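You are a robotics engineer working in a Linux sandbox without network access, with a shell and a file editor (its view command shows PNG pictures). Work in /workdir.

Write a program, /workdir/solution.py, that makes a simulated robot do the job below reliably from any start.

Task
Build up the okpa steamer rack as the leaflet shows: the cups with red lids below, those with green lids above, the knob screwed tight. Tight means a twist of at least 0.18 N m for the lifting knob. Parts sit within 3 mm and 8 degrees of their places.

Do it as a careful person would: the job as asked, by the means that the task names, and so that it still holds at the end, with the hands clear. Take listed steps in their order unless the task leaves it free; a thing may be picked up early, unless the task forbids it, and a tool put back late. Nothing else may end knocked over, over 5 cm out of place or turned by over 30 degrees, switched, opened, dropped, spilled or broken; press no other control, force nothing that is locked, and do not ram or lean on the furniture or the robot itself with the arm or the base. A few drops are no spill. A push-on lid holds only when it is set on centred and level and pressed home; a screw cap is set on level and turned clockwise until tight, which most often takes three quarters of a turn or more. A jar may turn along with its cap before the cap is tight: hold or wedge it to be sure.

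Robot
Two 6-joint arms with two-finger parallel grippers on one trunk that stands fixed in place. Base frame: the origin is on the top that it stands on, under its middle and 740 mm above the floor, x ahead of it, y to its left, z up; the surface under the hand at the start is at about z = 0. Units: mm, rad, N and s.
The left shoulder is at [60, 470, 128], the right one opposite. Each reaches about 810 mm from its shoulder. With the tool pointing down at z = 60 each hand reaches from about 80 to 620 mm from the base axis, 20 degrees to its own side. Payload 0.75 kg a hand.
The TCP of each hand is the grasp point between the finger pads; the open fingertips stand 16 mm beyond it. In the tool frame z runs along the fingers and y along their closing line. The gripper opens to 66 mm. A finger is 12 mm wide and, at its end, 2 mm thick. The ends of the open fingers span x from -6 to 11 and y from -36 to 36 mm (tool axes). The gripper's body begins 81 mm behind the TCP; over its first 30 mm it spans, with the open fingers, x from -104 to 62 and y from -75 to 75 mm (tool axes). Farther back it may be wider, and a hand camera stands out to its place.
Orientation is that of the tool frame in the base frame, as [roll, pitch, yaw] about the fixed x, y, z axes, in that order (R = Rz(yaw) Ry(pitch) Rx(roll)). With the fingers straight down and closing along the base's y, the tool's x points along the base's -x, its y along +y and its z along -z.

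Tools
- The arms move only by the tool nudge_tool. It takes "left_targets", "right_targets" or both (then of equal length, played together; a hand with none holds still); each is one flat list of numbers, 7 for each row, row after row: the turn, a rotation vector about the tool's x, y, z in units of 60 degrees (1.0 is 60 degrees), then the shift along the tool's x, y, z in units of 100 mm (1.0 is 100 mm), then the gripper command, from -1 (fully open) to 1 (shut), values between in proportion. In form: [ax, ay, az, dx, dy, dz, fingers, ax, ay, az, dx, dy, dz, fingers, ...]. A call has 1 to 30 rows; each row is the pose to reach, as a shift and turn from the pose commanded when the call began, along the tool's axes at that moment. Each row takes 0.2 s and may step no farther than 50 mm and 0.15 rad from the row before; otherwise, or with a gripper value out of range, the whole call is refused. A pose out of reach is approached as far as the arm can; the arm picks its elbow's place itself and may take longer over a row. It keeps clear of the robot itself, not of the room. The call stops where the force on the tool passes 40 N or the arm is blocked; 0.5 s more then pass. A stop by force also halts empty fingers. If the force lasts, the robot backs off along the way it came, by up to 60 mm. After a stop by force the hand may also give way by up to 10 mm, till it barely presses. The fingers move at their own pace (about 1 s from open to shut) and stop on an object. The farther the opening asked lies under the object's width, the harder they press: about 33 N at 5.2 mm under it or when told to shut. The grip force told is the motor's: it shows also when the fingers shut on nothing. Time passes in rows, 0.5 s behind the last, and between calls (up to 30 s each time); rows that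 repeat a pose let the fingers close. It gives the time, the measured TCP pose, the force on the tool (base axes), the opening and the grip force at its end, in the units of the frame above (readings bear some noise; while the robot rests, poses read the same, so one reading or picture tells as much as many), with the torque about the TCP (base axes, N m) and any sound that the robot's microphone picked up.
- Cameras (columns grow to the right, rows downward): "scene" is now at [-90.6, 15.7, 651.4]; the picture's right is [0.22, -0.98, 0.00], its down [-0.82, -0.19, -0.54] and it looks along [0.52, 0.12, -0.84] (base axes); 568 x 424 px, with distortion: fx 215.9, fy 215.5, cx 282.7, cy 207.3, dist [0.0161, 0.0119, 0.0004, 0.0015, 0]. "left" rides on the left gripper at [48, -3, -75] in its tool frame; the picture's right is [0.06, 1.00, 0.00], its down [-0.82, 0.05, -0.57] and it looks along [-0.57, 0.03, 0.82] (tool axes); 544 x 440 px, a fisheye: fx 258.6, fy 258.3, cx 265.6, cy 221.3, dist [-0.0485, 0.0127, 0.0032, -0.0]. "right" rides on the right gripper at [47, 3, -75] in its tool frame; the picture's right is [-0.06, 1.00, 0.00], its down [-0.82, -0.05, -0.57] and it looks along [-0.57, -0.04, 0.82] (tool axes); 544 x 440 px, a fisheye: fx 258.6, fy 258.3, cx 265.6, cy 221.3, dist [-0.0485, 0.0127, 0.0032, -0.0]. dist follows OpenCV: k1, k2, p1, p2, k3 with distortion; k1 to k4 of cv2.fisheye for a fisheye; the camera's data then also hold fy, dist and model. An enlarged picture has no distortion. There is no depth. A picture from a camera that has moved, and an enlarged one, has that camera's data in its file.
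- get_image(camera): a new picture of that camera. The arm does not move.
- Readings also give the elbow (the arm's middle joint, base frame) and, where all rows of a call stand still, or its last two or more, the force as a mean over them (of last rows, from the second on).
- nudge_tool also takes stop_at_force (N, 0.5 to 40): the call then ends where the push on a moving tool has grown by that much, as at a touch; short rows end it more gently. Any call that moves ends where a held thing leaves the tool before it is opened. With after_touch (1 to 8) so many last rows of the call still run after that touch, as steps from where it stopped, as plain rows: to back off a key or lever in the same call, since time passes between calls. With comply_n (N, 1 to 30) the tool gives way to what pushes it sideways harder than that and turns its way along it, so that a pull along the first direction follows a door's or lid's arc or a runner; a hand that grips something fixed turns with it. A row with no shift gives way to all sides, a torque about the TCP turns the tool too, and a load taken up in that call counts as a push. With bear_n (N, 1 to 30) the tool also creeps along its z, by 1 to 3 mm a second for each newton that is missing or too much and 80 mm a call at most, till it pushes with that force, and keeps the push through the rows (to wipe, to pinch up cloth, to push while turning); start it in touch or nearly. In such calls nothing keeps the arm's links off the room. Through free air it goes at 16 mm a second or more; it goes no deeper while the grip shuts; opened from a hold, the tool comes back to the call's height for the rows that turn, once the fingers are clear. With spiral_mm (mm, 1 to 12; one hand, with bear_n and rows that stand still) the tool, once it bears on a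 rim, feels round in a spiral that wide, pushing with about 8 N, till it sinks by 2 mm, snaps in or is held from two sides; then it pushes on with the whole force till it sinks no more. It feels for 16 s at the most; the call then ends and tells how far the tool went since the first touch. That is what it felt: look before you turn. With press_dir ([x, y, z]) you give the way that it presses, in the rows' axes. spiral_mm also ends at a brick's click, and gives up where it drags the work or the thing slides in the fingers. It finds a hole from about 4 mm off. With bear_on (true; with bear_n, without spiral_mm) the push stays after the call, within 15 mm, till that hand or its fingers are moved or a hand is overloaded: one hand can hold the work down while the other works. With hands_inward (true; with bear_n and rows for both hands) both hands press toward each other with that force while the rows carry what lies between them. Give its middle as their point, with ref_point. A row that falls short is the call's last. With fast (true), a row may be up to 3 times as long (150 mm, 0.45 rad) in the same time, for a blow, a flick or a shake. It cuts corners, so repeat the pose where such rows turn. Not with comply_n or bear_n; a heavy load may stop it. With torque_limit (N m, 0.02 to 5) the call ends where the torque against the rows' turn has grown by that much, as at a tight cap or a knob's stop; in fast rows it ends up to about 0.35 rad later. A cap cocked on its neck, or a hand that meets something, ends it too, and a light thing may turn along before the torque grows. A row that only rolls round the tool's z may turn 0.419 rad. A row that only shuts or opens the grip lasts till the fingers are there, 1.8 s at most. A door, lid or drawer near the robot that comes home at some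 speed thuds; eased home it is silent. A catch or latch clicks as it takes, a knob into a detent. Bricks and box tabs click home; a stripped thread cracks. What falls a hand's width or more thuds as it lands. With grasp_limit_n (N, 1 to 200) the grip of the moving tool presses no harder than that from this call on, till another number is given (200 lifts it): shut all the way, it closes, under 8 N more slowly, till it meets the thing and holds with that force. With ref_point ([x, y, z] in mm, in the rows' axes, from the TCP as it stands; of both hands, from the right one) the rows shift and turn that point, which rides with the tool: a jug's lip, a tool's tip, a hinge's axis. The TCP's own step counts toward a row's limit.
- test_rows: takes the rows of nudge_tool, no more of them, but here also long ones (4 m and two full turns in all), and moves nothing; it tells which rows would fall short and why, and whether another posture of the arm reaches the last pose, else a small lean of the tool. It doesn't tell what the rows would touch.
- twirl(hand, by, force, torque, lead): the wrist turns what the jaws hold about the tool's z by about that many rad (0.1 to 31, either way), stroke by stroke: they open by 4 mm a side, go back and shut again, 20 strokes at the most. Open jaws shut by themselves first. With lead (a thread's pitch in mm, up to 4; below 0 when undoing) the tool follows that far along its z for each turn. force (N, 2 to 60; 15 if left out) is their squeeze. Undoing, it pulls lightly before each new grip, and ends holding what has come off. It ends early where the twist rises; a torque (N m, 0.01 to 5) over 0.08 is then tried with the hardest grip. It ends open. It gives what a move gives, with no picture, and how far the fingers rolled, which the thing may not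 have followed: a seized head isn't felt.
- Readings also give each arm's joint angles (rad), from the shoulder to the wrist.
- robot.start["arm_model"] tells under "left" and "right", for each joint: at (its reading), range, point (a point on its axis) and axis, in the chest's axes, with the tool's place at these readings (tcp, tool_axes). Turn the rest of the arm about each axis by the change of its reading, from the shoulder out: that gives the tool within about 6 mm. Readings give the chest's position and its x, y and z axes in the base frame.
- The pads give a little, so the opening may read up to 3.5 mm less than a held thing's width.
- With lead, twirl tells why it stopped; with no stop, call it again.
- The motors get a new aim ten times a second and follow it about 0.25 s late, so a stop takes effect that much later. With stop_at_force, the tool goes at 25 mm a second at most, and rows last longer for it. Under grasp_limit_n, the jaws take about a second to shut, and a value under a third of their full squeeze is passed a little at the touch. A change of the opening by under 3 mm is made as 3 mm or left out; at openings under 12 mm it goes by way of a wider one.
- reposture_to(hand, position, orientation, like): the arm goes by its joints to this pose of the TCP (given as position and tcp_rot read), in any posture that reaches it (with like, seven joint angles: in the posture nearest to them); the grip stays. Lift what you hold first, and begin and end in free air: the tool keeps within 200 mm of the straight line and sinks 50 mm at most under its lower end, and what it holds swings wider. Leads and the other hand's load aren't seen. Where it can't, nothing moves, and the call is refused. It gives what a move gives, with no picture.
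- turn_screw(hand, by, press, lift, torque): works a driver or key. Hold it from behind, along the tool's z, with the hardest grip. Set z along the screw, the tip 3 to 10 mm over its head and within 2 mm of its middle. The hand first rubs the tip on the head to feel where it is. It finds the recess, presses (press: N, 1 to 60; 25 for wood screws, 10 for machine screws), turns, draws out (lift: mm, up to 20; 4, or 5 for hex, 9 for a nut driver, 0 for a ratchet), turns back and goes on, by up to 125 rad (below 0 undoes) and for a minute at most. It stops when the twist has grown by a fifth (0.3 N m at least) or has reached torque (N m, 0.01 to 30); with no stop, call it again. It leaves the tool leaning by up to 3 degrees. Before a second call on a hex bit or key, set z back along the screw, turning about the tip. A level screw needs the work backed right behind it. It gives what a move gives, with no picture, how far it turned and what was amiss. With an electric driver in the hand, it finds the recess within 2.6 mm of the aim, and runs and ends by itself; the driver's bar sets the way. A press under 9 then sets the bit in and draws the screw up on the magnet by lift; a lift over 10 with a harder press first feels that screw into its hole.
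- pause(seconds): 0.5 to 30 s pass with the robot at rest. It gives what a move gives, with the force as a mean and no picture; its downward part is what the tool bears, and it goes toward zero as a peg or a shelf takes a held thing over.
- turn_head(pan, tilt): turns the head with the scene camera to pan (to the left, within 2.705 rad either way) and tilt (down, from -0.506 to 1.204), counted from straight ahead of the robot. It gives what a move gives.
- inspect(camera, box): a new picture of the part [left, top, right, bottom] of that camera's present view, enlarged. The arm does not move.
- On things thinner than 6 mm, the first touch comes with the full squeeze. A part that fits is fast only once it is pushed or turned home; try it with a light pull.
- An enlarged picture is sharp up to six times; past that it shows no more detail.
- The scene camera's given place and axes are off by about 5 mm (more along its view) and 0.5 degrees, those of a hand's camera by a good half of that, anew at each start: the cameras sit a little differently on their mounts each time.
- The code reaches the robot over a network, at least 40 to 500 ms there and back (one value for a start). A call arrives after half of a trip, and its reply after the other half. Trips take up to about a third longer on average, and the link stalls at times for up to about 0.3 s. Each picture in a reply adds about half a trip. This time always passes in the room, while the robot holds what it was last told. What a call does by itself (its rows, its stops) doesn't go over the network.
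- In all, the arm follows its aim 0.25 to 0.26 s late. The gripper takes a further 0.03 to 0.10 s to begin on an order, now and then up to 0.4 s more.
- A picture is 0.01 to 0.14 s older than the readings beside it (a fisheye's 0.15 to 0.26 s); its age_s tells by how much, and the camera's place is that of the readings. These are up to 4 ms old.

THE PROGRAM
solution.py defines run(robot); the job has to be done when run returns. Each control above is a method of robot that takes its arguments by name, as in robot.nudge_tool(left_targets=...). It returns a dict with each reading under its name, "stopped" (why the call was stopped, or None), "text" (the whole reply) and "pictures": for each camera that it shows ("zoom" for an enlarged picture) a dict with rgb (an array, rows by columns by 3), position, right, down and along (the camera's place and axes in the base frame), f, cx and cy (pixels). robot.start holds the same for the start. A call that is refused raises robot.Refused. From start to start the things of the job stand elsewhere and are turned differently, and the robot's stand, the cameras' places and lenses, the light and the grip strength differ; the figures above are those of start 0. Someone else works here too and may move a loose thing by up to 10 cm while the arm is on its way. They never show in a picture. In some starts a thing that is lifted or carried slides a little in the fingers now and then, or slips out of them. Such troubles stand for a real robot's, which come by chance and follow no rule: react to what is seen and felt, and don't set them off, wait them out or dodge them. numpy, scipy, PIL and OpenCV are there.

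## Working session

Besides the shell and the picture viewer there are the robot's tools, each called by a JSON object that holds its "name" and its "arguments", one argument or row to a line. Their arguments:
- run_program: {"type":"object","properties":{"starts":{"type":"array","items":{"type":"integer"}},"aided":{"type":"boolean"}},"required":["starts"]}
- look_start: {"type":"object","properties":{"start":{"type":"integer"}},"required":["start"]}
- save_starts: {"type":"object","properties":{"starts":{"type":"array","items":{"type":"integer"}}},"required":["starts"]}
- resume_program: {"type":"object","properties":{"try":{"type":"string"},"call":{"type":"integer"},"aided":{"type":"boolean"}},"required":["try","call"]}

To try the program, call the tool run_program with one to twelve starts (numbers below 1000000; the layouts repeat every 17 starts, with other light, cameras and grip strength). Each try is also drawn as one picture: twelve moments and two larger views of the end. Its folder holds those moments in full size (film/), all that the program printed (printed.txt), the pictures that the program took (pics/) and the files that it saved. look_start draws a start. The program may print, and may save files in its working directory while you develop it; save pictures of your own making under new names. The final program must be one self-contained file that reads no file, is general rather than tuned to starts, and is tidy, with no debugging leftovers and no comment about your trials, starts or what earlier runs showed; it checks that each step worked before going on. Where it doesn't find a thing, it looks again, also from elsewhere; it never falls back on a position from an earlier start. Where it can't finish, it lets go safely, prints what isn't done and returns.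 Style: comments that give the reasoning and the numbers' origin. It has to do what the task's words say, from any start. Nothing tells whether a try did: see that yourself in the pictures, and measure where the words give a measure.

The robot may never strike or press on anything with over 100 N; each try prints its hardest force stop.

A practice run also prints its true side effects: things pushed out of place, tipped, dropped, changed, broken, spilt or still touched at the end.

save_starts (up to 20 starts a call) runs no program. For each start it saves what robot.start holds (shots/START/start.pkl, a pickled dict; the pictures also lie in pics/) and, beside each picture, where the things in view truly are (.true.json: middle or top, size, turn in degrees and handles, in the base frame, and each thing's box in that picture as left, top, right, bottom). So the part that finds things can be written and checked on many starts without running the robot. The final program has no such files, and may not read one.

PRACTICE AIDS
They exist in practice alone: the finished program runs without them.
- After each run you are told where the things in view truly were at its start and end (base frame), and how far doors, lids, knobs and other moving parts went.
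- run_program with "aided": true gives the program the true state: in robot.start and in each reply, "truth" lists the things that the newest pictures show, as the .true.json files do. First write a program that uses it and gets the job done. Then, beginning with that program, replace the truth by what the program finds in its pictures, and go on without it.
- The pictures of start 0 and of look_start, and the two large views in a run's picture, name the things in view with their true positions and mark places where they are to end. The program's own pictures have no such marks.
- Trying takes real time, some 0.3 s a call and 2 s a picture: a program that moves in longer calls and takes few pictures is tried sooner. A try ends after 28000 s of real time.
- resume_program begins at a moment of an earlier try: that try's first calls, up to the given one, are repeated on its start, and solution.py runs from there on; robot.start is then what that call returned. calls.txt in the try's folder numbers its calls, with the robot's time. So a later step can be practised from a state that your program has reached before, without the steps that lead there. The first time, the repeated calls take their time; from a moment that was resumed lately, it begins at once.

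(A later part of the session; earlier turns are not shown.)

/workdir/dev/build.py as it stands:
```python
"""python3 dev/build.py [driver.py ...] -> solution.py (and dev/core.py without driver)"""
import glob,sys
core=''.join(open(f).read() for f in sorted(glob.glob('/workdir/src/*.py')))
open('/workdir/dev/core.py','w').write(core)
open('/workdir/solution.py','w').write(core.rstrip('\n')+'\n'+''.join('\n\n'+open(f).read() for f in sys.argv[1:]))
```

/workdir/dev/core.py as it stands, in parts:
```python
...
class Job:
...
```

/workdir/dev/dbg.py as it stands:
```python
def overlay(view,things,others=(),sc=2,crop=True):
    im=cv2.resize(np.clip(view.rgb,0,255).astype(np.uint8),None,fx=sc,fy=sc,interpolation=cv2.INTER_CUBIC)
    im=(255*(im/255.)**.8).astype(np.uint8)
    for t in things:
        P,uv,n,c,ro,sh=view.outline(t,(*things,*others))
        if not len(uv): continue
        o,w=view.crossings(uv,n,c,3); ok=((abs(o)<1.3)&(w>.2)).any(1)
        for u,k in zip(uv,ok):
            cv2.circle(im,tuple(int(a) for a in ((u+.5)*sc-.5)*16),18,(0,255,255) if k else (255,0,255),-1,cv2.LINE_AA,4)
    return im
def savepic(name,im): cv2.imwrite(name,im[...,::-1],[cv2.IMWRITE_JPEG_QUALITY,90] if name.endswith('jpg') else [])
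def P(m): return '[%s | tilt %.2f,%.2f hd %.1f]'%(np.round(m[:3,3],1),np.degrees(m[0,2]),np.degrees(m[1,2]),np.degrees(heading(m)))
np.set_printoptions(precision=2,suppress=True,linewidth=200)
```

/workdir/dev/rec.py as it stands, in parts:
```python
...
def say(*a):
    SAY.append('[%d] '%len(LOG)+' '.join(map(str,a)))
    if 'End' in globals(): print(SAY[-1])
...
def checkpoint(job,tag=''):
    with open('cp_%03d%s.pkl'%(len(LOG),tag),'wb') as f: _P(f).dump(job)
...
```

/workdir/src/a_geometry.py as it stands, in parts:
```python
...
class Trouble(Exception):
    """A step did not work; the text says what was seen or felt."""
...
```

View /workdir/runs/051_start224/film.png

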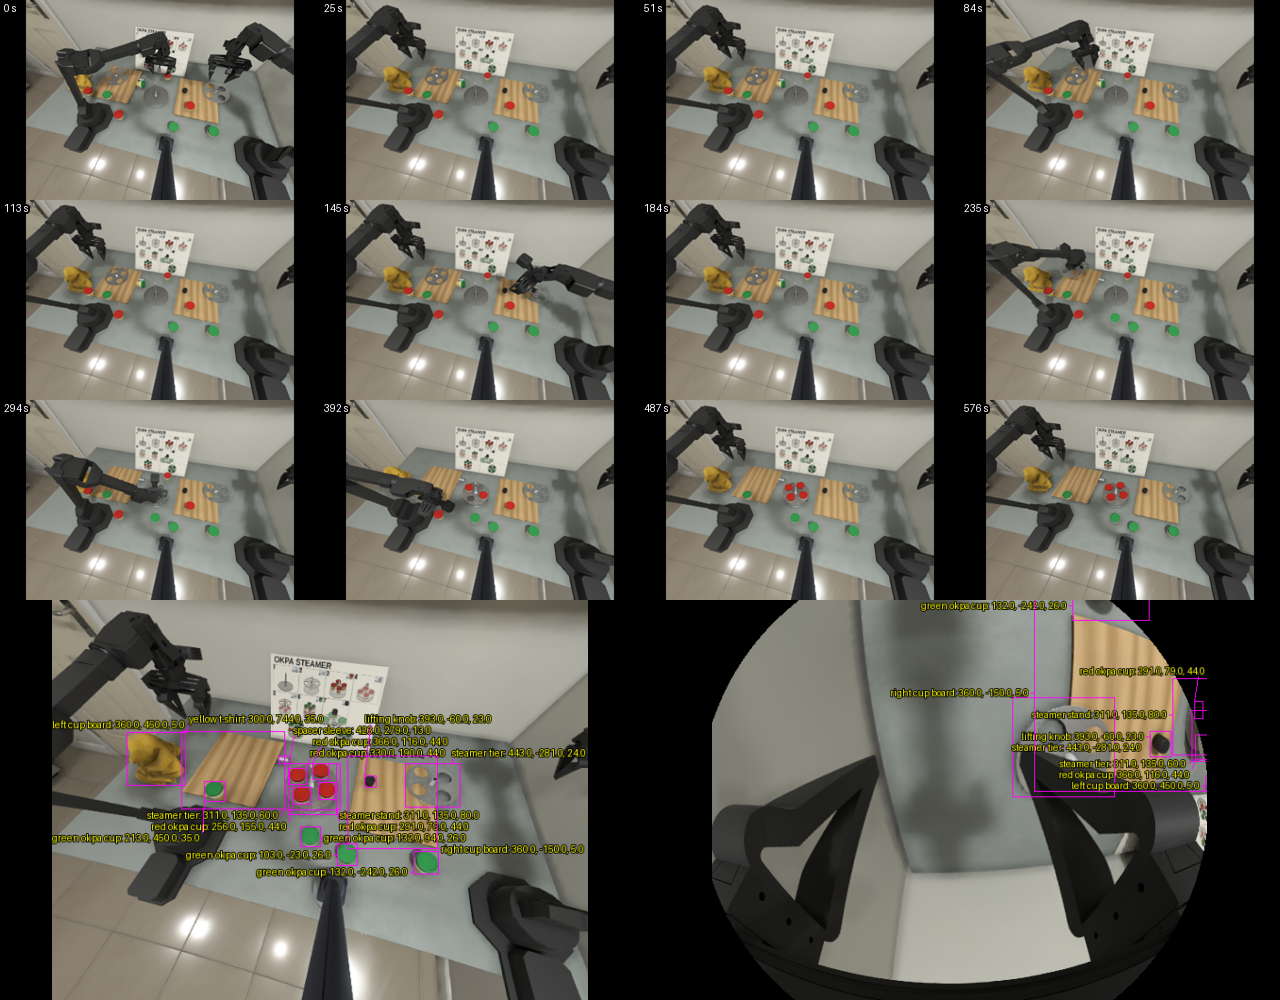

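```bash
cd /workdir; for r in 036_start122 042_start156 015_start37; do echo == $r; grep "TAKE\|SEEN\|PRINT" runs/$r/say.txt | cut -c1-230; ls runs/$r | grep cp_ | tr '\n' ' '; done; awk '{print $1,$2,$4}' runs/051_start224/calls.txt | sed -n '225,300p' | tr '\n' ';'
```

```text
== 036_start122
[105] SEEN missing [] sightings [7, 6] t(442,-276,23) t(421,493,24) s(313,140,79) r(260,-96,34) r(491,91,24) r(105,323,24) r(215,590,36) g(105,-16,26) g(217,455,34) g(133,-235,26) g(373,272,28 t75) k(397,-55,18) s(425,282,16 t86)
[105] TAKE tier left cost 3.1 at [[421.5 493.2   9.7] | tilt 0.03,-0.10 hd -0.3] lean 45 t 135 real 457 cpu 77
[160] TAKE red cup left cost 2.4 at [[491.8  91.9  -1.6] | tilt 0.11,-0.13 hd -49.4] lean 30 t 271 real 602 cpu 86
[190] TAKE red cup left cost 2.5 at [[215.3 590.5  10.8] | tilt 0.07,0.17 hd 67.8] lean 15 t 312 real 667 cpu 92
[219] TAKE red cup left cost 2.7 at [[105.3 323.6  -1. ] | tilt -0.27,-0.32 hd -129.7] lean -15 t 361 real 734 cpu 98
[245] TAKE red cup left cost 2.8 at [[260.5 -96.6   8.4] | tilt 0.06,-0.08 hd -51.2] lean 30 t 400 real 798 cpu 102
[275] TAKE green cup left cost 12.7 at [[374.1 297.6  21.5] | tilt -1.18,-55.42 hd -91.2] lean 65 t 443 real 905 cpu 114
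[302] TAKE sleeve left cost 7.8 at [[426.6 262.5  15.4] | tilt -2.91,57.13 hd 92.9] lean -45 t 491 real 974 cpu 115
[341] TAKE tier right cost 5.1 at [[ 442.6 -276.1    8.9] | tilt -0.06,-0.17 hd 83.9] lean 45 t 188 real 1075 cpu 124
[402] TAKE green cup left cost 0.9 at [[129.9 103.8  -0.2] | tilt 0.15,-0.14 hd -42.3] lean 0 t 564 real 1238 cpu 134
[437] TAKE green cup left cost 1.8 at [[105.4 -16.1   1.2] | tilt -0.71,-0.49 hd -145.1] lean -15 t 694 real 1350 cpu 144
[467] TAKE green cup left cost 1.8 at [[217.6 455.6   8.6] | tilt 0.04,-0.18 hd -78.5] lean 0 t 740 real 1441 cpu 151
[494] TAKE green cup right cost 7.7 at [[ 133.4 -235.5    0.4] | tilt -0.55,-0.12 hd -167.5] lean 55 t 653 real 1530 cpu 158
[522] TAKE knob right cost 5.6 at [[397.7 -55.9   4.3] | tilt -0.08,-0.03 hd -161.6] lean 45 t 829 real 1632 cpu 166
[612] PRINT The rack is built and its knob is tight.
[612] PRINT real 2218 cpu 179
cp_000o.pkl cp_105.pkl cp_156.pkl cp_186.pkl cp_218.pkl cp_245.pkl cp_275.pkl cp_302.pkl cp_341.pkl cp_395.pkl cp_431.pkl cp_464.pkl cp_493.pkl cp_522.pkl == 042_start156
[115] SEEN missing [] sightings [7, 7] t(417,473,24) t(436,-295,23) s(308,120,79) r(100,303,25) r(485,71,25) r(212,571,35) r(254,-115,35) g(100,-35,26) g(126,-253,27) g(213,435,35) g(369,253,27 t75) k(391,-75,18) s(423,263,13 t87)
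[115] TAKE green cup left cost 4.4 at [[370.4 278.2  20.6] | tilt -1.53,-55.36 hd -91.6] lean 45 t 164 real 567 cpu 85
[136] TAKE tier left cost 3.3 at [[418.  473.5   9.5] | tilt 0.00,-0.12 hd -0.5] lean 45 t 275 real 654 cpu 87
[185] TAKE red cup left cost 2.4 at [[485.5  71.6  -0.1] | tilt -0.23,0.02 hd 174.0] lean 30 t 357 real 869 cpu 95
[215] TAKE red cup left cost 2.6 at [[212.5 572.   10.2] | tilt -0.49,-0.31 hd -147.9] lean 15 t 405 real 980 cpu 102
[245] TAKE red cup left cost 2.7 at [[100.7 304.    0.2] | tilt -0.45,-0.44 hd -135.5] lean -15 t 462 real 1086 cpu 107
[271] TAKE red cup left cost 2.7 at [[ 254.4 -115.8    9.5] | tilt -0.34,0.05 hd 171.1] lean 30 t 506 real 1166 cpu 111
[297] TAKE sleeve left cost 8.0 at [[424.3 243.7  12.5] | tilt -2.11,57.19 hd 92.1] lean -45 t 550 real 1282 cpu 117
[347] TAKE tier right cost 5.1 at [[ 436.5 -295.9    8.5] | tilt -0.08,-0.09 hd 83.7] lean 45 t 226 real 1528 cpu 127
[399] TAKE green cup left cost 1.1 at [[133.7 183.4   0.3] | tilt -0.27,-0.22 hd -141.4] lean 0 t 652 real 1775 cpu 137
[433] TAKE green cup left cost 1.6 at [[100.8 -35.1   0.9] | tilt -1.64,-0.44 hd -165.0] lean 0 t 787 real 1934 cpu 148
[471] TAKE green cup left cost 1.8 at [[213.1 435.4   9.9] | tilt -0.14,-0.40 hd -109.1] lean 0 t 853 real 2155 cpu 157
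[498] TAKE green cup right cost 7.9 at [[ 127.  -254.     1.3] | tilt -0.56,0.11 hd 169.1] lean 45 t 739 real 2300 cpu 164
[527] TAKE knob right cost 5.7 at [[391.9 -75.7   4.5] | tilt -0.01,-0.02 hd -112.5] lean 45 t 958 real 2496 cpu 172
[615] PRINT The rack is built and its knob is tight.
[615] PRINT real 3173 cpu 187
cp_000o.pkl cp_181.pkl cp_211.pkl cp_244.pkl cp_271.pkl cp_297.pkl cp_347.pkl cp_392.pkl cp_428.pkl == 015_start37
[100] SEEN missing [] sightings [7, 6] t(420,498,24) t(452,-269,23) s(317,144,78) r(495,98,25) r(105,323,25) r(267,-93,34) r(212,593,35) g(111,-15,26) g(142,-233,26) g(216,456,35) g(376,278,26 t75) k(403,-50,18) s(429,288,13 t89)
[100] TAKE green cup left cost 4.3 at [[376.5 303.2  19.6] | tilt -0.33,-55.41 hd -90.3] lean 45 t 105 real 344 cpu 74
[123] TAKE green cup left cost 0.8 at [[407.6 167.    4.4] | tilt 12.85,3.77 hd 16.3] lean 0 t 184 real 404 cpu 80
[145] TAKE tier left cost 3.5 at [[420.2 498.9   9. ] | tilt 0.01,-0.08 hd 0.6] lean 45 t 215 real 455 cpu 82
[183] TAKE red cup right cost 3.7 at [[267.4 -93.1   9. ] | tilt -0.22,0.04 hd 169.2] lean 55 t 148 real 547 cpu 90
[208] TAKE red cup left cost 4.3 at [[212.9 593.6   9.7] | tilt -0.25,-0.29 hd -130.7] lean 45 t 270 real 609 cpu 96
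[234] TAKE red cup left cost 4.7 at [[495.3  98.5  -0.6] | tilt -0.15,0.00 hd 179.8] lean 30 t 335 real 676 cpu 102
[259] TAKE red cup left cost 4.8 at [[106.  323.9  -0. ] | tilt -0.35,-0.60 hd -120.1] lean -15 t 365 real 726 cpu 106
[272] PRINT Looking again: the left arm stopped short: stopped in row 7 (left hand): the held thing left the tool; the commanded pose is now the measured one.
[303] SEEN missing [] sightings [7, 7] t(452,-269,23) s(316,144,79) g(111,-15,26) g(142,-233,27) g(216,457,35) g(174,75,26) k(402,-50,20) s(430,289,12 t89) r(111,324,25)
[303] TAKE red cup left cost 5.0 at [[112.  324.3  -0.3] | tilt -0.42,-0.55 hd -127.2] lean -15 t 392 real 795 cpu 115
[327] TAKE sleeve left cost 8.2 at [[430.9 269.2  12. ] | tilt -0.95,57.28 hd 91.0] lean 55 t 440 real 844 cpu 120
[391] TAKE tier right cost 5.5 at [[ 452.5 -269.9    8.6] | tilt -0.07,-0.05 hd 84.7] lean 45 t 410 real 1021 cpu 128
[424] TAKE green cup left cost 2.6 at [[174.4  75.4   1.2] | tilt -0.42,-0.38 hd -137.9] lean 0 t 524 real 1105 cpu 140
[450] TAKE green cup left cost 2.7 at [[112.2 -14.9   0.5] | tilt -1.49,-0.80 hd -151.7] lean 0 t 603 real 1165 cpu 149
[474] TAKE green cup left cost 4.1 at [[216.1 457.1   9.5] | tilt -0.11,-0.26 hd -113.7] lean 0 t 635 real 1217 cpu 157
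[498] TAKE green cup right cost 9.1 at [[ 142.3 -233.6    1.3] | tilt -0.52,0.22 hd 157.1] lean 55 t 575 real 1268 cpu 165
[524] TAKE knob right cost 5.9 at [[402.  -50.5   6.7] | tilt 0.84,0.24 hd 16.0] lean 45 t 704 real 1325 cpu 174
[606] PRINT The rack is built and its knob is tight.
[606] PRINT 598 {'hand': 'left', 'by': 31, 'force': 15, 'torque': 0.3, 'lead': 1} ['time_s: 875.3', 'fingers rolled: 11.222', 'strokes: 5'] None [('steamer s', [322.0, 142.0, 80.0], 24.0), ('lifting k', [322.0, 142.0, 163.0], -72.
[606] PRINT 599 {'hand': 'left', 'by': 31, 'force': 15, 'torque': 0.3, 'lead': 1} ['time_s: 941.8', 'fingers rolled: 9.303', 'strokes: 7'] None [('steamer s', [322.0, 142.0, 80.0], 24.0), ('lifting k', [322.0, 142.0, 162.0], 114.0
[606] PRINT 600 {'hand': 'left', 'by': 31, 'force': 15, 'torque': 0.3, 'lead': 1} ['time_s: 1007.2', 'fingers rolled: 15.446', 'strokes: 6'] None [('steamer s', [322.0, 142.0, 80.0], 24.0), ('lifting k', [322.0, 142.0, 159.0], -50
[606] PRINT 601 {'hand': 'left', 'by': 31, 'force': 15, 'torque': 0.3, 'lead': 1} ['time_s: 1073.9', 'fingers rolled: 3.246', 'strokes: 4', 'stopped: the twist at the wrist rose to the torque asked for'] the twist at the wrist ros
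[606] PRINT real 2328 cpu 200
cp_000o.pkl cp_100.pkl cp_123.pkl cp_145.pkl cp_183.pkl cp_208.pkl cp_234.pkl cp_259.pkl cp_272o.pkl cp_303.pkl cp_327.pkl cp_391.pkl cp_424.pkl cp_450.pkl cp_474.pkl cp_498.pkl cp_524.pkl cp_587.pkl 225 357.2 nudge_tool;226 357.5 get_image;227 357.9 inspect;228 360.1 nudge_tool;229 361.6 nudge_tool;230 364.0 nudge_tool;231 364.3 get_image;232 364.8 inspect;233 365.4 inspect;234 369.9 nudge_tool;235 370.2 get_image;236 370.6 inspect;237 373.3 nudge_tool;238 373.6 get_image;239 374.0 inspect;240 377.4 nudge_tool;241 377.7 get_image;242 378.1 inspect;243 380.1 nudge_tool;244 382.5 nudge_tool;245 382.8 get_image;246 383.2 inspect;247 386.4 test_rows;248 387.1 test_rows;249 387.4 inspect;250 391.9 nudge_tool;251 392.2 get_image;252 392.6 inspect;253 395.0 nudge_tool;254 395.3 get_image;255 395.8 inspect;256 398.0 nudge_tool;257 399.4 nudge_tool;258 401.9 nudge_tool;259 402.3 get_image;260 402.7 inspect;261 403.3 inspect;262 407.0 nudge_tool;263 407.3 get_image;264 407.8 inspect;265 411.2 nudge_tool;266 411.5 get_image;267 411.9 inspect;268 416.1 nudge_tool;269 416.4 get_image;270 416.9 inspect;271 419.4 nudge_tool;272 421.9 nudge_tool;273 422.3 get_image;274 422.7 inspect;275 424.5 inspect;276 428.8 nudge_tool;277 429.1 get_image;278 429.5 inspect;279 432.0 nudge_tool;280 432.5 get_image;281 432.9 inspect;282 435.0 nudge_tool;283 436.5 nudge_tool;284 438.1 nudge_tool;285 440.5 nudge_tool;286 440.8 get_image;287 441.2 inspect;288 442.0 inspect;289 445.5 nudge_tool;290 445.8 get_image;291 446.3 inspect;292 449.3 nudge_tool;293 449.6 get_image;294 450.1 inspect;295 453.7 nudge_tool;296 454.0 get_image;297 454.5 inspect;298 456.9 nudge_tool;299 458.3 nudge_tool;300 459.8 nudge_tool;
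```

```bash
cd /workdir; cat > dev/x18.py <<'EOF'
# stop after the sleeve
_add2=Job.add_part
def add_part2(self):
    r=self.room
    if any(t.kind=='sleeve' for t in r.rack) or r.setbacks>2:
        checkpoint(self); r.setbacks=99; raise Trouble('dev stop')
    say('SLEEVE',[(round(float(t.support),2),round(t.shown,2),P(t.pose)) for t in r.things if t.kind=='sleeve'])
    _add2(self)
Job.add_part=add_part2
EOF
python3 dev/build.py dev/dbg.py dev/rec.py dev/x8.py dev/x18.py
```

```text
(no output)
```

{"name": "run_program", "arguments": {
  "starts": [224,207,173,241]
}}

```text
start 224: the program ran to its end; ended at 662 s after 427 calls; force stops 0; side effects: none; picture: runs/052_start224/film.png
truly, at the start (base frame, mm): steamer stand middle [311.0, 136.0, 80.0], turned 25.0 degrees; steamer tier middle [418.0, 490.0, 24.0], turned -90.0 degrees; red okpa cup middle [211.0, 587.0, 35.0], turned 1.0 degrees; red okpa cup middle [259.0, -102.0, 35.0], turned -155.0 degrees; red okpa cup middle [101.0, 317.0, 26.0], turned -3.0 degrees; red okpa cup middle [489.0, 88.0, 26.0], turned 173.0 degrees; steamer tier middle [443.0, -281.0, 24.0], turned 174.0 degrees; green okpa cup middle [132.0, -242.0, 26.0], turned 129.0 degrees; green okpa cup middle [213.0, 450.0, 35.0], turned 58.0 degrees; green okpa cup middle [103.0, -23.0, 26.0], turned 113.0 degrees; green okpa cup middle [373.0, 270.0, 25.0], turned -179.0 degrees; spacer sleeve middle [426.0, 279.0, 13.0], turned 0.0 degrees; lifting knob middle [393.0, -60.0, 23.0], turned 149.0 degrees; right cup board middle [360.0, -150.0, 5.0], turned -90.0 degrees; steamer leaflet middle [639.0, 170.0, 133.0], turned -89.0 degrees; left cup board middle [360.0, 450.0, 5.0], turned -90.0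 degrees
truly, at the end (base frame, mm): steamer stand middle [311.0, 136.0, 80.0], turned 25.0 degrees; steamer tier middle [311.0, 136.0, 60.0], turned -153.0 degrees; red okpa cup middle [256.0, 155.0, 44.0], turned -111.0 degrees; red okpa cup middle [366.0, 117.0, 44.0], turned 147.0 degrees; red okpa cup middle [328.0, 191.0, 44.0], turned 76.0 degrees; red okpa cup middle [292.0, 79.0, 44.0], turned -171.0 degrees; steamer tier middle [443.0, -281.0, 24.0], turned 174.0 degrees; green okpa cup middle [132.0, -242.0, 26.0], turned 129.0 degrees; green okpa cup middle [213.0, 450.0, 35.0], turned 58.0 degrees; green okpa cup middle [103.0, -23.0, 26.0], turned 113.0 degrees; green okpa cup middle [130.0, 96.0, 26.0], turned 145.0 degrees; spacer sleeve middle [311.0, 135.0, 95.0], turned -122.0 degrees; lifting knob middle [393.0, -60.0, 23.0], turned 149.0 degrees; left cup board middle [360.0, 450.0, 5.0], turned -90.0 degrees; yellow t-shirt middle [300.0, 744.0, 35.0], its own corners (two of the hem, then the upper outer ends) [[295.0, 663.0, 2.0], [277.0, 739.0, 1.0], [398.0, 760.0, 1.0], [227.0, 683.0, 3.0]], the middle of its top edge [353.0, 836.0, 2.0], 17% lying open; right cup board middle [360.0, -150.0, 5.0], turned -90.0 degrees
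[188] Looking again: the tier is no longer where it was.
[426] Looking again: dev stop.
[427] Not done: tier, green cup, green cup, green cup, green cup, knob, tightening the knob.
[427] real 784 cpu 181

start 207: the program ran to its end; ended at 627 s after 407 calls; force stops 0; side effects: none; picture: runs/052_start207/film.png
truly, at the start (base frame, mm): steamer stand middle [311.0, 136.0, 80.0], turned 25.0 degrees; steamer tier middle [418.0, 490.0, 24.0], turned -90.0 degrees; red okpa cup middle [211.0, 587.0, 35.0], turned 1.0 degrees; red okpa cup middle [259.0, -102.0, 35.0], turned -155.0 degrees; red okpa cup middle [101.0, 317.0, 26.0], turned -3.0 degrees; red okpa cup middle [489.0, 88.0, 26.0], turned 173.0 degrees; steamer tier middle [443.0, -281.0, 24.0], turned 174.0 degrees; green okpa cup middle [132.0, -242.0, 26.0], turned 129.0 degrees; green okpa cup middle [213.0, 450.0, 35.0], turned 58.0 degrees; green okpa cup middle [103.0, -23.0, 26.0], turned 113.0 degrees; green okpa cup middle [373.0, 270.0, 25.0], turned -179.0 degrees; spacer sleeve middle [426.0, 279.0, 13.0], turned 0.0 degrees; lifting knob middle [393.0, -60.0, 23.0], turned 149.0 degrees; right cup board middle [360.0, -150.0, 5.0], turned -90.0 degrees; steamer leaflet middle [639.0, 170.0, 133.0], turned -89.0 degrees; left cup board middle [360.0, 450.0, 5.0], turned -90.0 degrees
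truly, at the end (base frame, mm): steamer stand middle [311.0, 135.0, 80.0], turned 25.0 degrees; steamer tier middle [311.0, 135.0, 60.0], turned -153.0 degrees; red okpa cup middle [255.0, 155.0, 44.0], turned -116.0 degrees; red okpa cup middle [367.0, 117.0, 44.0], turned 151.0 degrees; red okpa cup middle [328.0, 191.0, 44.0], turned 72.0 degrees; red okpa cup middle [292.0, 80.0, 44.0], turned -169.0 degrees; steamer tier middle [443.0, -281.0, 24.0], turned 174.0 degrees; green okpa cup middle [132.0, -242.0, 26.0], turned 129.0 degrees; green okpa cup middle [213.0, 450.0, 35.0], turned 58.0 degrees; green okpa cup middle [103.0, -23.0, 26.0], turned 113.0 degrees; green okpa cup middle [135.0, 198.0, 26.0], turned 128.0 degrees; spacer sleeve middle [311.0, 136.0, 95.0], turned -123.0 degrees; lifting knob middle [393.0, -60.0, 23.0], turned 149.0 degrees; left cup board middle [360.0, 450.0, 5.0], turned -90.0 degrees; yellow t-shirt middle [300.0, 744.0, 35.0], its own corners (two of the hem, then the upper outer ends) [[295.0, 663.0, 2.0], [277.0, 739.0, 1.0], [398.0, 760.0, 1.0], [227.0, 683.0, 3.0]], the middle of its top edge [353.0, 836.0, 2.0], 17% lying open; right cup board middle [360.0, -150.0, 5.0], turned -90.0 degrees
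[339] Looking again: no sleeve is to be seen.
[406] Looking again: dev stop.
[407] Not done: tier, green cup, green cup, green cup, green cup, knob, tightening the knob.
[407] real 701 cpu 168

start 173: the program ran to its end; ended at 645 s after 450 calls; force stops 0; side effects: none; picture: runs/052_start173/film.png
truly, at the start (base frame, mm): steamer stand middle [311.0, 136.0, 80.0], turned 25.0 degrees; steamer tier middle [418.0, 490.0, 24.0], turned -90.0 degrees; red okpa cup middle [211.0, 587.0, 35.0], turned 1.0 degrees; red okpa cup middle [259.0, -102.0, 35.0], turned -155.0 degrees; red okpa cup middle [101.0, 317.0, 26.0], turned -3.0 degrees; red okpa cup middle [489.0, 88.0, 26.0], turned 173.0 degrees; steamer tier middle [443.0, -281.0, 24.0], turned 174.0 degrees; green okpa cup middle [132.0, -242.0, 26.0], turned 129.0 degrees; green okpa cup middle [213.0, 450.0, 35.0], turned 58.0 degrees; green okpa cup middle [103.0, -23.0, 26.0], turned 113.0 degrees; green okpa cup middle [373.0, 270.0, 25.0], turned -179.0 degrees; spacer sleeve middle [426.0, 279.0, 13.0], turned 0.0 degrees; lifting knob middle [393.0, -60.0, 23.0], turned 149.0 degrees; right cup board middle [360.0, -150.0, 5.0], turned -90.0 degrees; steamer leaflet middle [639.0, 170.0, 133.0], turned -89.0 degrees
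truly, at the end (base frame, mm): steamer stand middle [311.0, 136.0, 80.0], turned 25.0 degrees; steamer tier middle [311.0, 136.0, 60.0], turned -157.0 degrees; red okpa cup middle [256.0, 158.0, 44.0], turned -118.0 degrees; red okpa cup middle [365.0, 114.0, 44.0], turned 156.0 degrees; red okpa cup middle [331.0, 191.0, 44.0], turned 73.0 degrees; red okpa cup middle [288.0, 81.0, 44.0], turned -177.0 degrees; steamer tier middle [443.0, -281.0, 24.0], turned 174.0 degrees; green okpa cup middle [132.0, -242.0, 26.0], turned 129.0 degrees; green okpa cup middle [213.0, 450.0, 35.0], turned 58.0 degrees; green okpa cup middle [103.0, -23.0, 26.0], turned 113.0 degrees; green okpa cup middle [129.0, 190.0, 26.0], turned 130.0 degrees; spacer sleeve middle [310.0, 136.0, 95.0], turned -125.0 degrees; lifting knob middle [393.0, -60.0, 23.0], turned 149.0 degrees; left cup board middle [360.0, 450.0, 5.0], turned -90.0 degrees; yellow t-shirt middle [300.0, 744.0, 35.0], its own corners (two of the hem, then the upper outer ends) [[295.0, 663.0, 2.0], [277.0, 739.0, 1.0], [398.0, 760.0, 1.0], [227.0, 683.0, 3.0]], the middle of its top edge [353.0, 836.0, 2.0], 17% lying open; right cup board middle [360.0, -150.0, 5.0], turned -90.0 degrees
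[345] Looking again: the red cup is no longer where it was.
[449] Looking again: dev stop.
[450] Not done: tier, green cup, green cup, green cup, green cup, knob, tightening the knob.
[450] real 766 cpu 187

start 241: the program ran to its end; ended at 563 s after 381 calls; force stops 0; side effects: none; picture: runs/052_start241/film.png
truly, at the start (base frame, mm): steamer stand middle [311.0, 136.0, 80.0], turned 25.0 degrees; steamer tier middle [418.0, 490.0, 24.0], turned -90.0 degrees; red okpa cup middle [211.0, 587.0, 35.0], turned 1.0 degrees; red okpa cup middle [259.0, -102.0, 35.0], turned -155.0 degrees; red okpa cup middle [101.0, 317.0, 26.0], turned -3.0 degrees; red okpa cup middle [489.0, 88.0, 26.0], turned 173.0 degrees; steamer tier middle [443.0, -281.0, 24.0], turned 174.0 degrees; green okpa cup middle [133.0, -242.0, 26.0], turned 129.0 degrees; green okpa cup middle [213.0, 450.0, 35.0], turned 58.0 degrees; green okpa cup middle [103.0, -23.0, 26.0], turned 113.0 degrees; green okpa cup middle [373.0, 270.0, 25.0], turned -179.0 degrees; spacer sleeve middle [426.0, 279.0, 13.0], turned 0.0 degrees; lifting knob middle [393.0, -60.0, 23.0], turned 149.0 degrees; right cup board middle [360.0, -150.0, 5.0], turned -90.0 degrees; steamer leaflet middle [639.0, 170.0, 133.0], turned -89.0 degrees; left cup board middle [360.0, 450.0, 5.0], turned -90.0 degrees
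truly, at the end (base frame, mm): steamer stand middle [311.0, 136.0, 80.0], turned 25.0 degrees; steamer tier middle [311.0, 136.0, 60.0], turned -155.0 degrees; red okpa cup middle [256.0, 156.0, 44.0], turned -109.0 degrees; red okpa cup middle [367.0, 116.0, 44.0], turned 143.0 degrees; red okpa cup middle [330.0, 192.0, 44.0], turned 80.0 degrees; red okpa cup middle [291.0, 82.0, 44.0], turned -172.0 degrees; steamer tier middle [443.0, -281.0, 24.0], turned 174.0 degrees; green okpa cup middle [133.0, -242.0, 26.0], turned 129.0 degrees; green okpa cup middle [213.0, 450.0, 35.0], turned 58.0 degrees; green okpa cup middle [103.0, -23.0, 26.0], turned 113.0 degrees; green okpa cup middle [133.0, 195.0, 26.0], turned 129.0 degrees; spacer sleeve middle [311.0, 136.0, 95.0], turned -120.0 degrees; lifting knob middle [393.0, -60.0, 23.0], turned 149.0 degrees; left cup board middle [360.0, 450.0, 5.0], turned -90.0 degrees; yellow t-shirt middle [300.0, 744.0, 35.0], its own corners (two of the hem, then the upper outer ends) [[295.0, 663.0, 2.0], [277.0, 739.0, 1.0], [398.0, 761.0, 1.0], [227.0, 683.0, 3.0]], the middle of its top edge [352.0, 836.0, 2.0], 17% lying open; right cup board middle [360.0, -150.0, 5.0], turned -90.0 degrees
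[333] Looking again: no sleeve is to be seen.
[380] Looking again: dev stop.
[381] Not done: tier, green cup, green cup, green cup, green cup, knob, tightening the knob.
[381] real 643 cpu 168
```

```bash
cd /workdir; ls; ls runs | tail -8; ls -la /tmp/sol_clean_048.py /tmp/src_047 2>&1; md5sum solution.py /tmp/sol_clean_048.py runs/051_start220/solution.py; wc -l src/*.py
```

```text
__pycache__
dev
mont.py
pics
runs
shots
solution.py
src
start0
051_start228
051_start229
051_start230
051_start231
052_start173
052_start207
052_start224
052_start241
-rw-r--r-- 1 agent agent 96811 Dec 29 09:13 /tmp/sol_clean_048.py

/tmp/src_047:
total 112
drwxr-xr-x  2 agent agent  4096 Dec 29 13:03 .
drwxrwxrwt 21 root  root   4096 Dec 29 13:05 ..
-rw-r--r--  1 agent agent  2882 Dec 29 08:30 a_geometry.py
-rw-r--r--  1 agent agent 11248 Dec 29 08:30 b_shapes.py
-rw-r--r--  1 agent agent 19606 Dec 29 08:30 c_vision.py
-rw-r--r--  1 agent agent 15410 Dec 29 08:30 d_arm.py
-rw-r--r--  1 agent agent 19065 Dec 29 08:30 e_room.py
-rw-r--r--  1 agent agent 13309 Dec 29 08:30 f_plan.py
-rw-r--r--  1 agent agent 15291 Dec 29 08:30 g_job.py
653fc5ff60289d660169edc5d2b46a46  solution.py
fef1371d1989dd7011b3089f4c91c62c  /tmp/sol_clean_048.py
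fef1371d1989dd7011b3089f4c91c62c  runs/051_start220/solution.py
   94 src/a_geometry.py
  207 src/b_shapes.py
  358 src/c_vision.py
  282 src/d_arm.py
  356 src/e_room.py
  246 src/f_plan.py
  329 src/g_job.py
 1872 total
```

```bash
cd /workdir; for d in runs/052_start*; do echo "== $d"; grep -n -i -E "sleeve" $d/say.txt | cut -c1-220 | head -40; done
```

```text
== runs/052_start173
1:[162] SEEN missing ['sleeve'] sightings [7, 7] t(425,484,22) t(452,-284,22) s(318,131,78) r(267,-105,34) r(218,580,34) r(496,84,24) r(109,312,24) g(112,-27,24) g(141,-245,25) g(220,444,34) g(380,264,24 t75) k(403,-64,1
2:[162] SLEEVE []
11:[186] SLEEVE []
31:[227] SLEEVE []
44:[263] SLEEVE []
57:[302] SLEEVE []
68:[329] SLEEVE []
74:[361] SLEEVE [(0.89, 1.0, '[[428.9 252.5  17.1] | tilt 0.24,57.29 hd -51.1]')]
91:[405] SLEEVE [(0.89, 1.0, '[[428.9 252.5  17.1] | tilt 0.24,57.29 hd -51.1]')]
92:[405] TAKE sleeve left cost 9.6 at [[428.9 252.5  17.1] | tilt 0.24,57.29 hd -90.2] lean 55 t 575 real 695 cpu 181
93:[410] look l drift [-1.5 -0.2  0.2] [-0.   0.1 -0. ] | sleeve 0.85 by [ 2.5  1.2 -3. ] [-0.  -0.  -0.1]
94:[413] look l drift [-1.3 -0.5  0.6] [-0.   0.  -0.1] | sleeve 0.80 by [ 0.2  0.1 -0.1] [0.1 0.  0.2]
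112:[449] look l drift [-0.   0.3  0.3] [-0.  -0.  -0.2] | stand 0.97 by [ 0.1 -0.1 -0.1] [ 0. -0. -0.] hd 24.5 askew -1.3 true  | sleeve 0.98 by [-0.   0.2  0.2] [-0.1 -0.1 -0.1]
113:[449] ACCEPT? sleeve 0.98 [[0.  0.3 0.3] | tilt -0.02,0.15 hd -15.1]
== runs/052_start207
1:[140] SEEN missing ['sleeve'] sightings [7, 6] t(412,498,23) t(439,-270,22) s(306,144,78) r(255,-92,33) r(205,594,34) r(97,325,24) r(485,97,24) g(100,-13,25) g(129,-231,26) g(208,458,34) g(366,277,26 t75) k(391,-50,18)
2:[140] SLEEVE []
10:[161] SLEEVE []
31:[207] SLEEVE []
45:[249] SLEEVE []
56:[281] SLEEVE []
68:[313] SLEEVE []
79:[339] SLEEVE []
80:[339] PRINT Looking again: no sleeve is to be seen.
82:[371] SLEEVE [(0.92, 1.0, '[[417.  266.2  17.1] | tilt 0.21,57.30 hd -94.9]')]
83:[371] TAKE sleeve left cost 10.1 at [[417.  266.2  17.1] | tilt 0.21,57.30 hd -90.2] lean 55 t 539 real 643 cpu 164
84:[376] look l drift [-1.9 -1.2 -0.1] [-0.1  0.1 -0. ] | sleeve 0.90 by [ 2.2  1.1 -2.9] [-0.1  0.  -0. ]
85:[379] look l drift [-2.1 -1.1  0.1] [-0.   0.1 -0.1] | sleeve 0.87 by [ 0.2  0.1 -0.2] [0.1 0.  0.1]
98:[406] look l drift [ 0.7 -0.2  1.3] [ 0.   0.  -0.3] | stand 0.97 by [-0.  -0.1  0. ] [ 0. -0. -0.] hd 25.1 askew 1.7 true  | sleeve 0.99 by [0.2 0.  0.6] [-0.1 -0.1 -0.2]
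99:[406] ACCEPT? sleeve 0.99 [[-0.3 -0.1  0.6] | tilt 0.03,-0.21 hd 164.9]
== runs/052_start224
1:[152] SEEN missing ['sleeve'] sightings [7, 7] t(420,487,22) t(438,-282,22) s(310,134,79) r(256,-102,33) r(214,585,34) r(487,85,24) r(102,317,24) g(102,-21,25) g(129,-240,25) g(215,449,33) g(371,266,25 t75) k(393,-61,1
2:[152] SLEEVE []
10:[173] SLEEVE []
16:[201] SLEEVE [(0.96, 1.0, '[[421.5 254.6  17.3] | tilt 0.92,57.29 hd -91.8]')]
37:[239] SLEEVE [(0.96, 1.0, '[[421.5 254.6  17.3] | tilt 0.92,57.29 hd -91.8]')]
51:[277] SLEEVE [(0.96, 1.0, '[[421.5 254.6  17.3] | tilt 0.92,57.29 hd -91.8]')]
66:[322] SLEEVE [(0.96, 1.0, '[[421.5 254.6  17.3] | tilt 0.92,57.29 hd -91.8]')]
80:[357] SLEEVE [(0.96, 1.0, '[[421.5 254.6  17.3] | tilt 0.92,57.29 hd -91.8]')]
93:[388] SLEEVE [(0.96, 1.0, '[[421.5 254.6  17.3] | tilt 0.92,57.29 hd -91.8]')]
94:[388] TAKE sleeve left cost 9.6 at [[421.5 254.6  17.3] | tilt 0.92,57.29 hd -90.9] lean 55 t 596 real 712 cpu 176
95:[393] look l drift [-1.3 -0.1  0.7] [ 0.   0.1 -0. ] | sleeve 0.90 by [ 2.3  1.1 -2.8] [ 0.  -0.   0.1]
96:[396] look l drift [-1.4  0.1  0.9] [-0.  0. -0.] | sleeve 0.84 by [ 0.2  0.1 -0.2] [ 0.1 -0.   0.1]
109:[426] look l drift [-0.  -0.4 -0.1] [ 0.  -0.  -0.3] | stand 0.96 by [ 0.  -0.  -0.2] [ 0.  0. -0.] hd 24.2 askew 1.5 true  | sleeve 0.93 by [ 0.1 -0.6  0.2] [ 0.1 -0.  -0.1]
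110:[426] ACCEPT? sleeve 0.93 [[-0.2 -0.6  0.4] | tilt -0.10,-0.06 hd -15.1]
== runs/052_start241
1:[159] SEEN missing ['sleeve'] sightings [7, 7] t(419,485,23) t(444,-284,22) s(312,131,78) r(212,580,35) r(490,83,24) r(103,312,25) r(260,-105,34) g(105,-26,26) g(134,-244,26) g(214,445,34) g(372,264,26 t75) k(396,-64,1
2:[159] SLEEVE []
10:[180] SLEEVE []
29:[215] SLEEVE []
40:[245] SLEEVE []
51:[277] SLEEVE []
63:[307] SLEEVE []
74:[333] SLEEVE []
75:[333] PRINT Looking again: no sleeve is to be seen.
77:[348] SLEEVE [(0.93, 1.0, '[[422.9 252.8  17.2] | tilt 0.28,57.29 hd -94.2]')]
78:[348] TAKE sleeve left cost 10.1 at [[422.9 252.8  17.2] | tilt 0.28,57.29 hd -90.3] lean 55 t 501 real 591 cpu 165
79:[353] look l drift [-1.2 -1.2  0.9] [-0.1  0.1 -0. ] | sleeve 0.91 by [ 2.9  1.4 -3.5] [0.2 0.  0.2]
80:[356] look l drift [-2.2 -1.5  0.3] [-0.   0.1 -0. ] | sleeve 0.91 by [ 0.2  0.1 -0.2] [-0.  0. -0.]
92:[380] look l drift [1.2 1.  0.6] [-0.1 -0.1 -0.2] | stand 0.97 by [ 0.2 -0.2 -0.1] [ 0. -0. -0.] hd 25.1 askew 0.2 true  | sleeve 0.98 by [ 0.2 -0.3 -0.1] [-0.1 -0.   0.1]
93:[380] ACCEPT? sleeve 0.98 [[-0.  -0.2  0. ] | tilt 0.04,0.10 hd -14.9]
```

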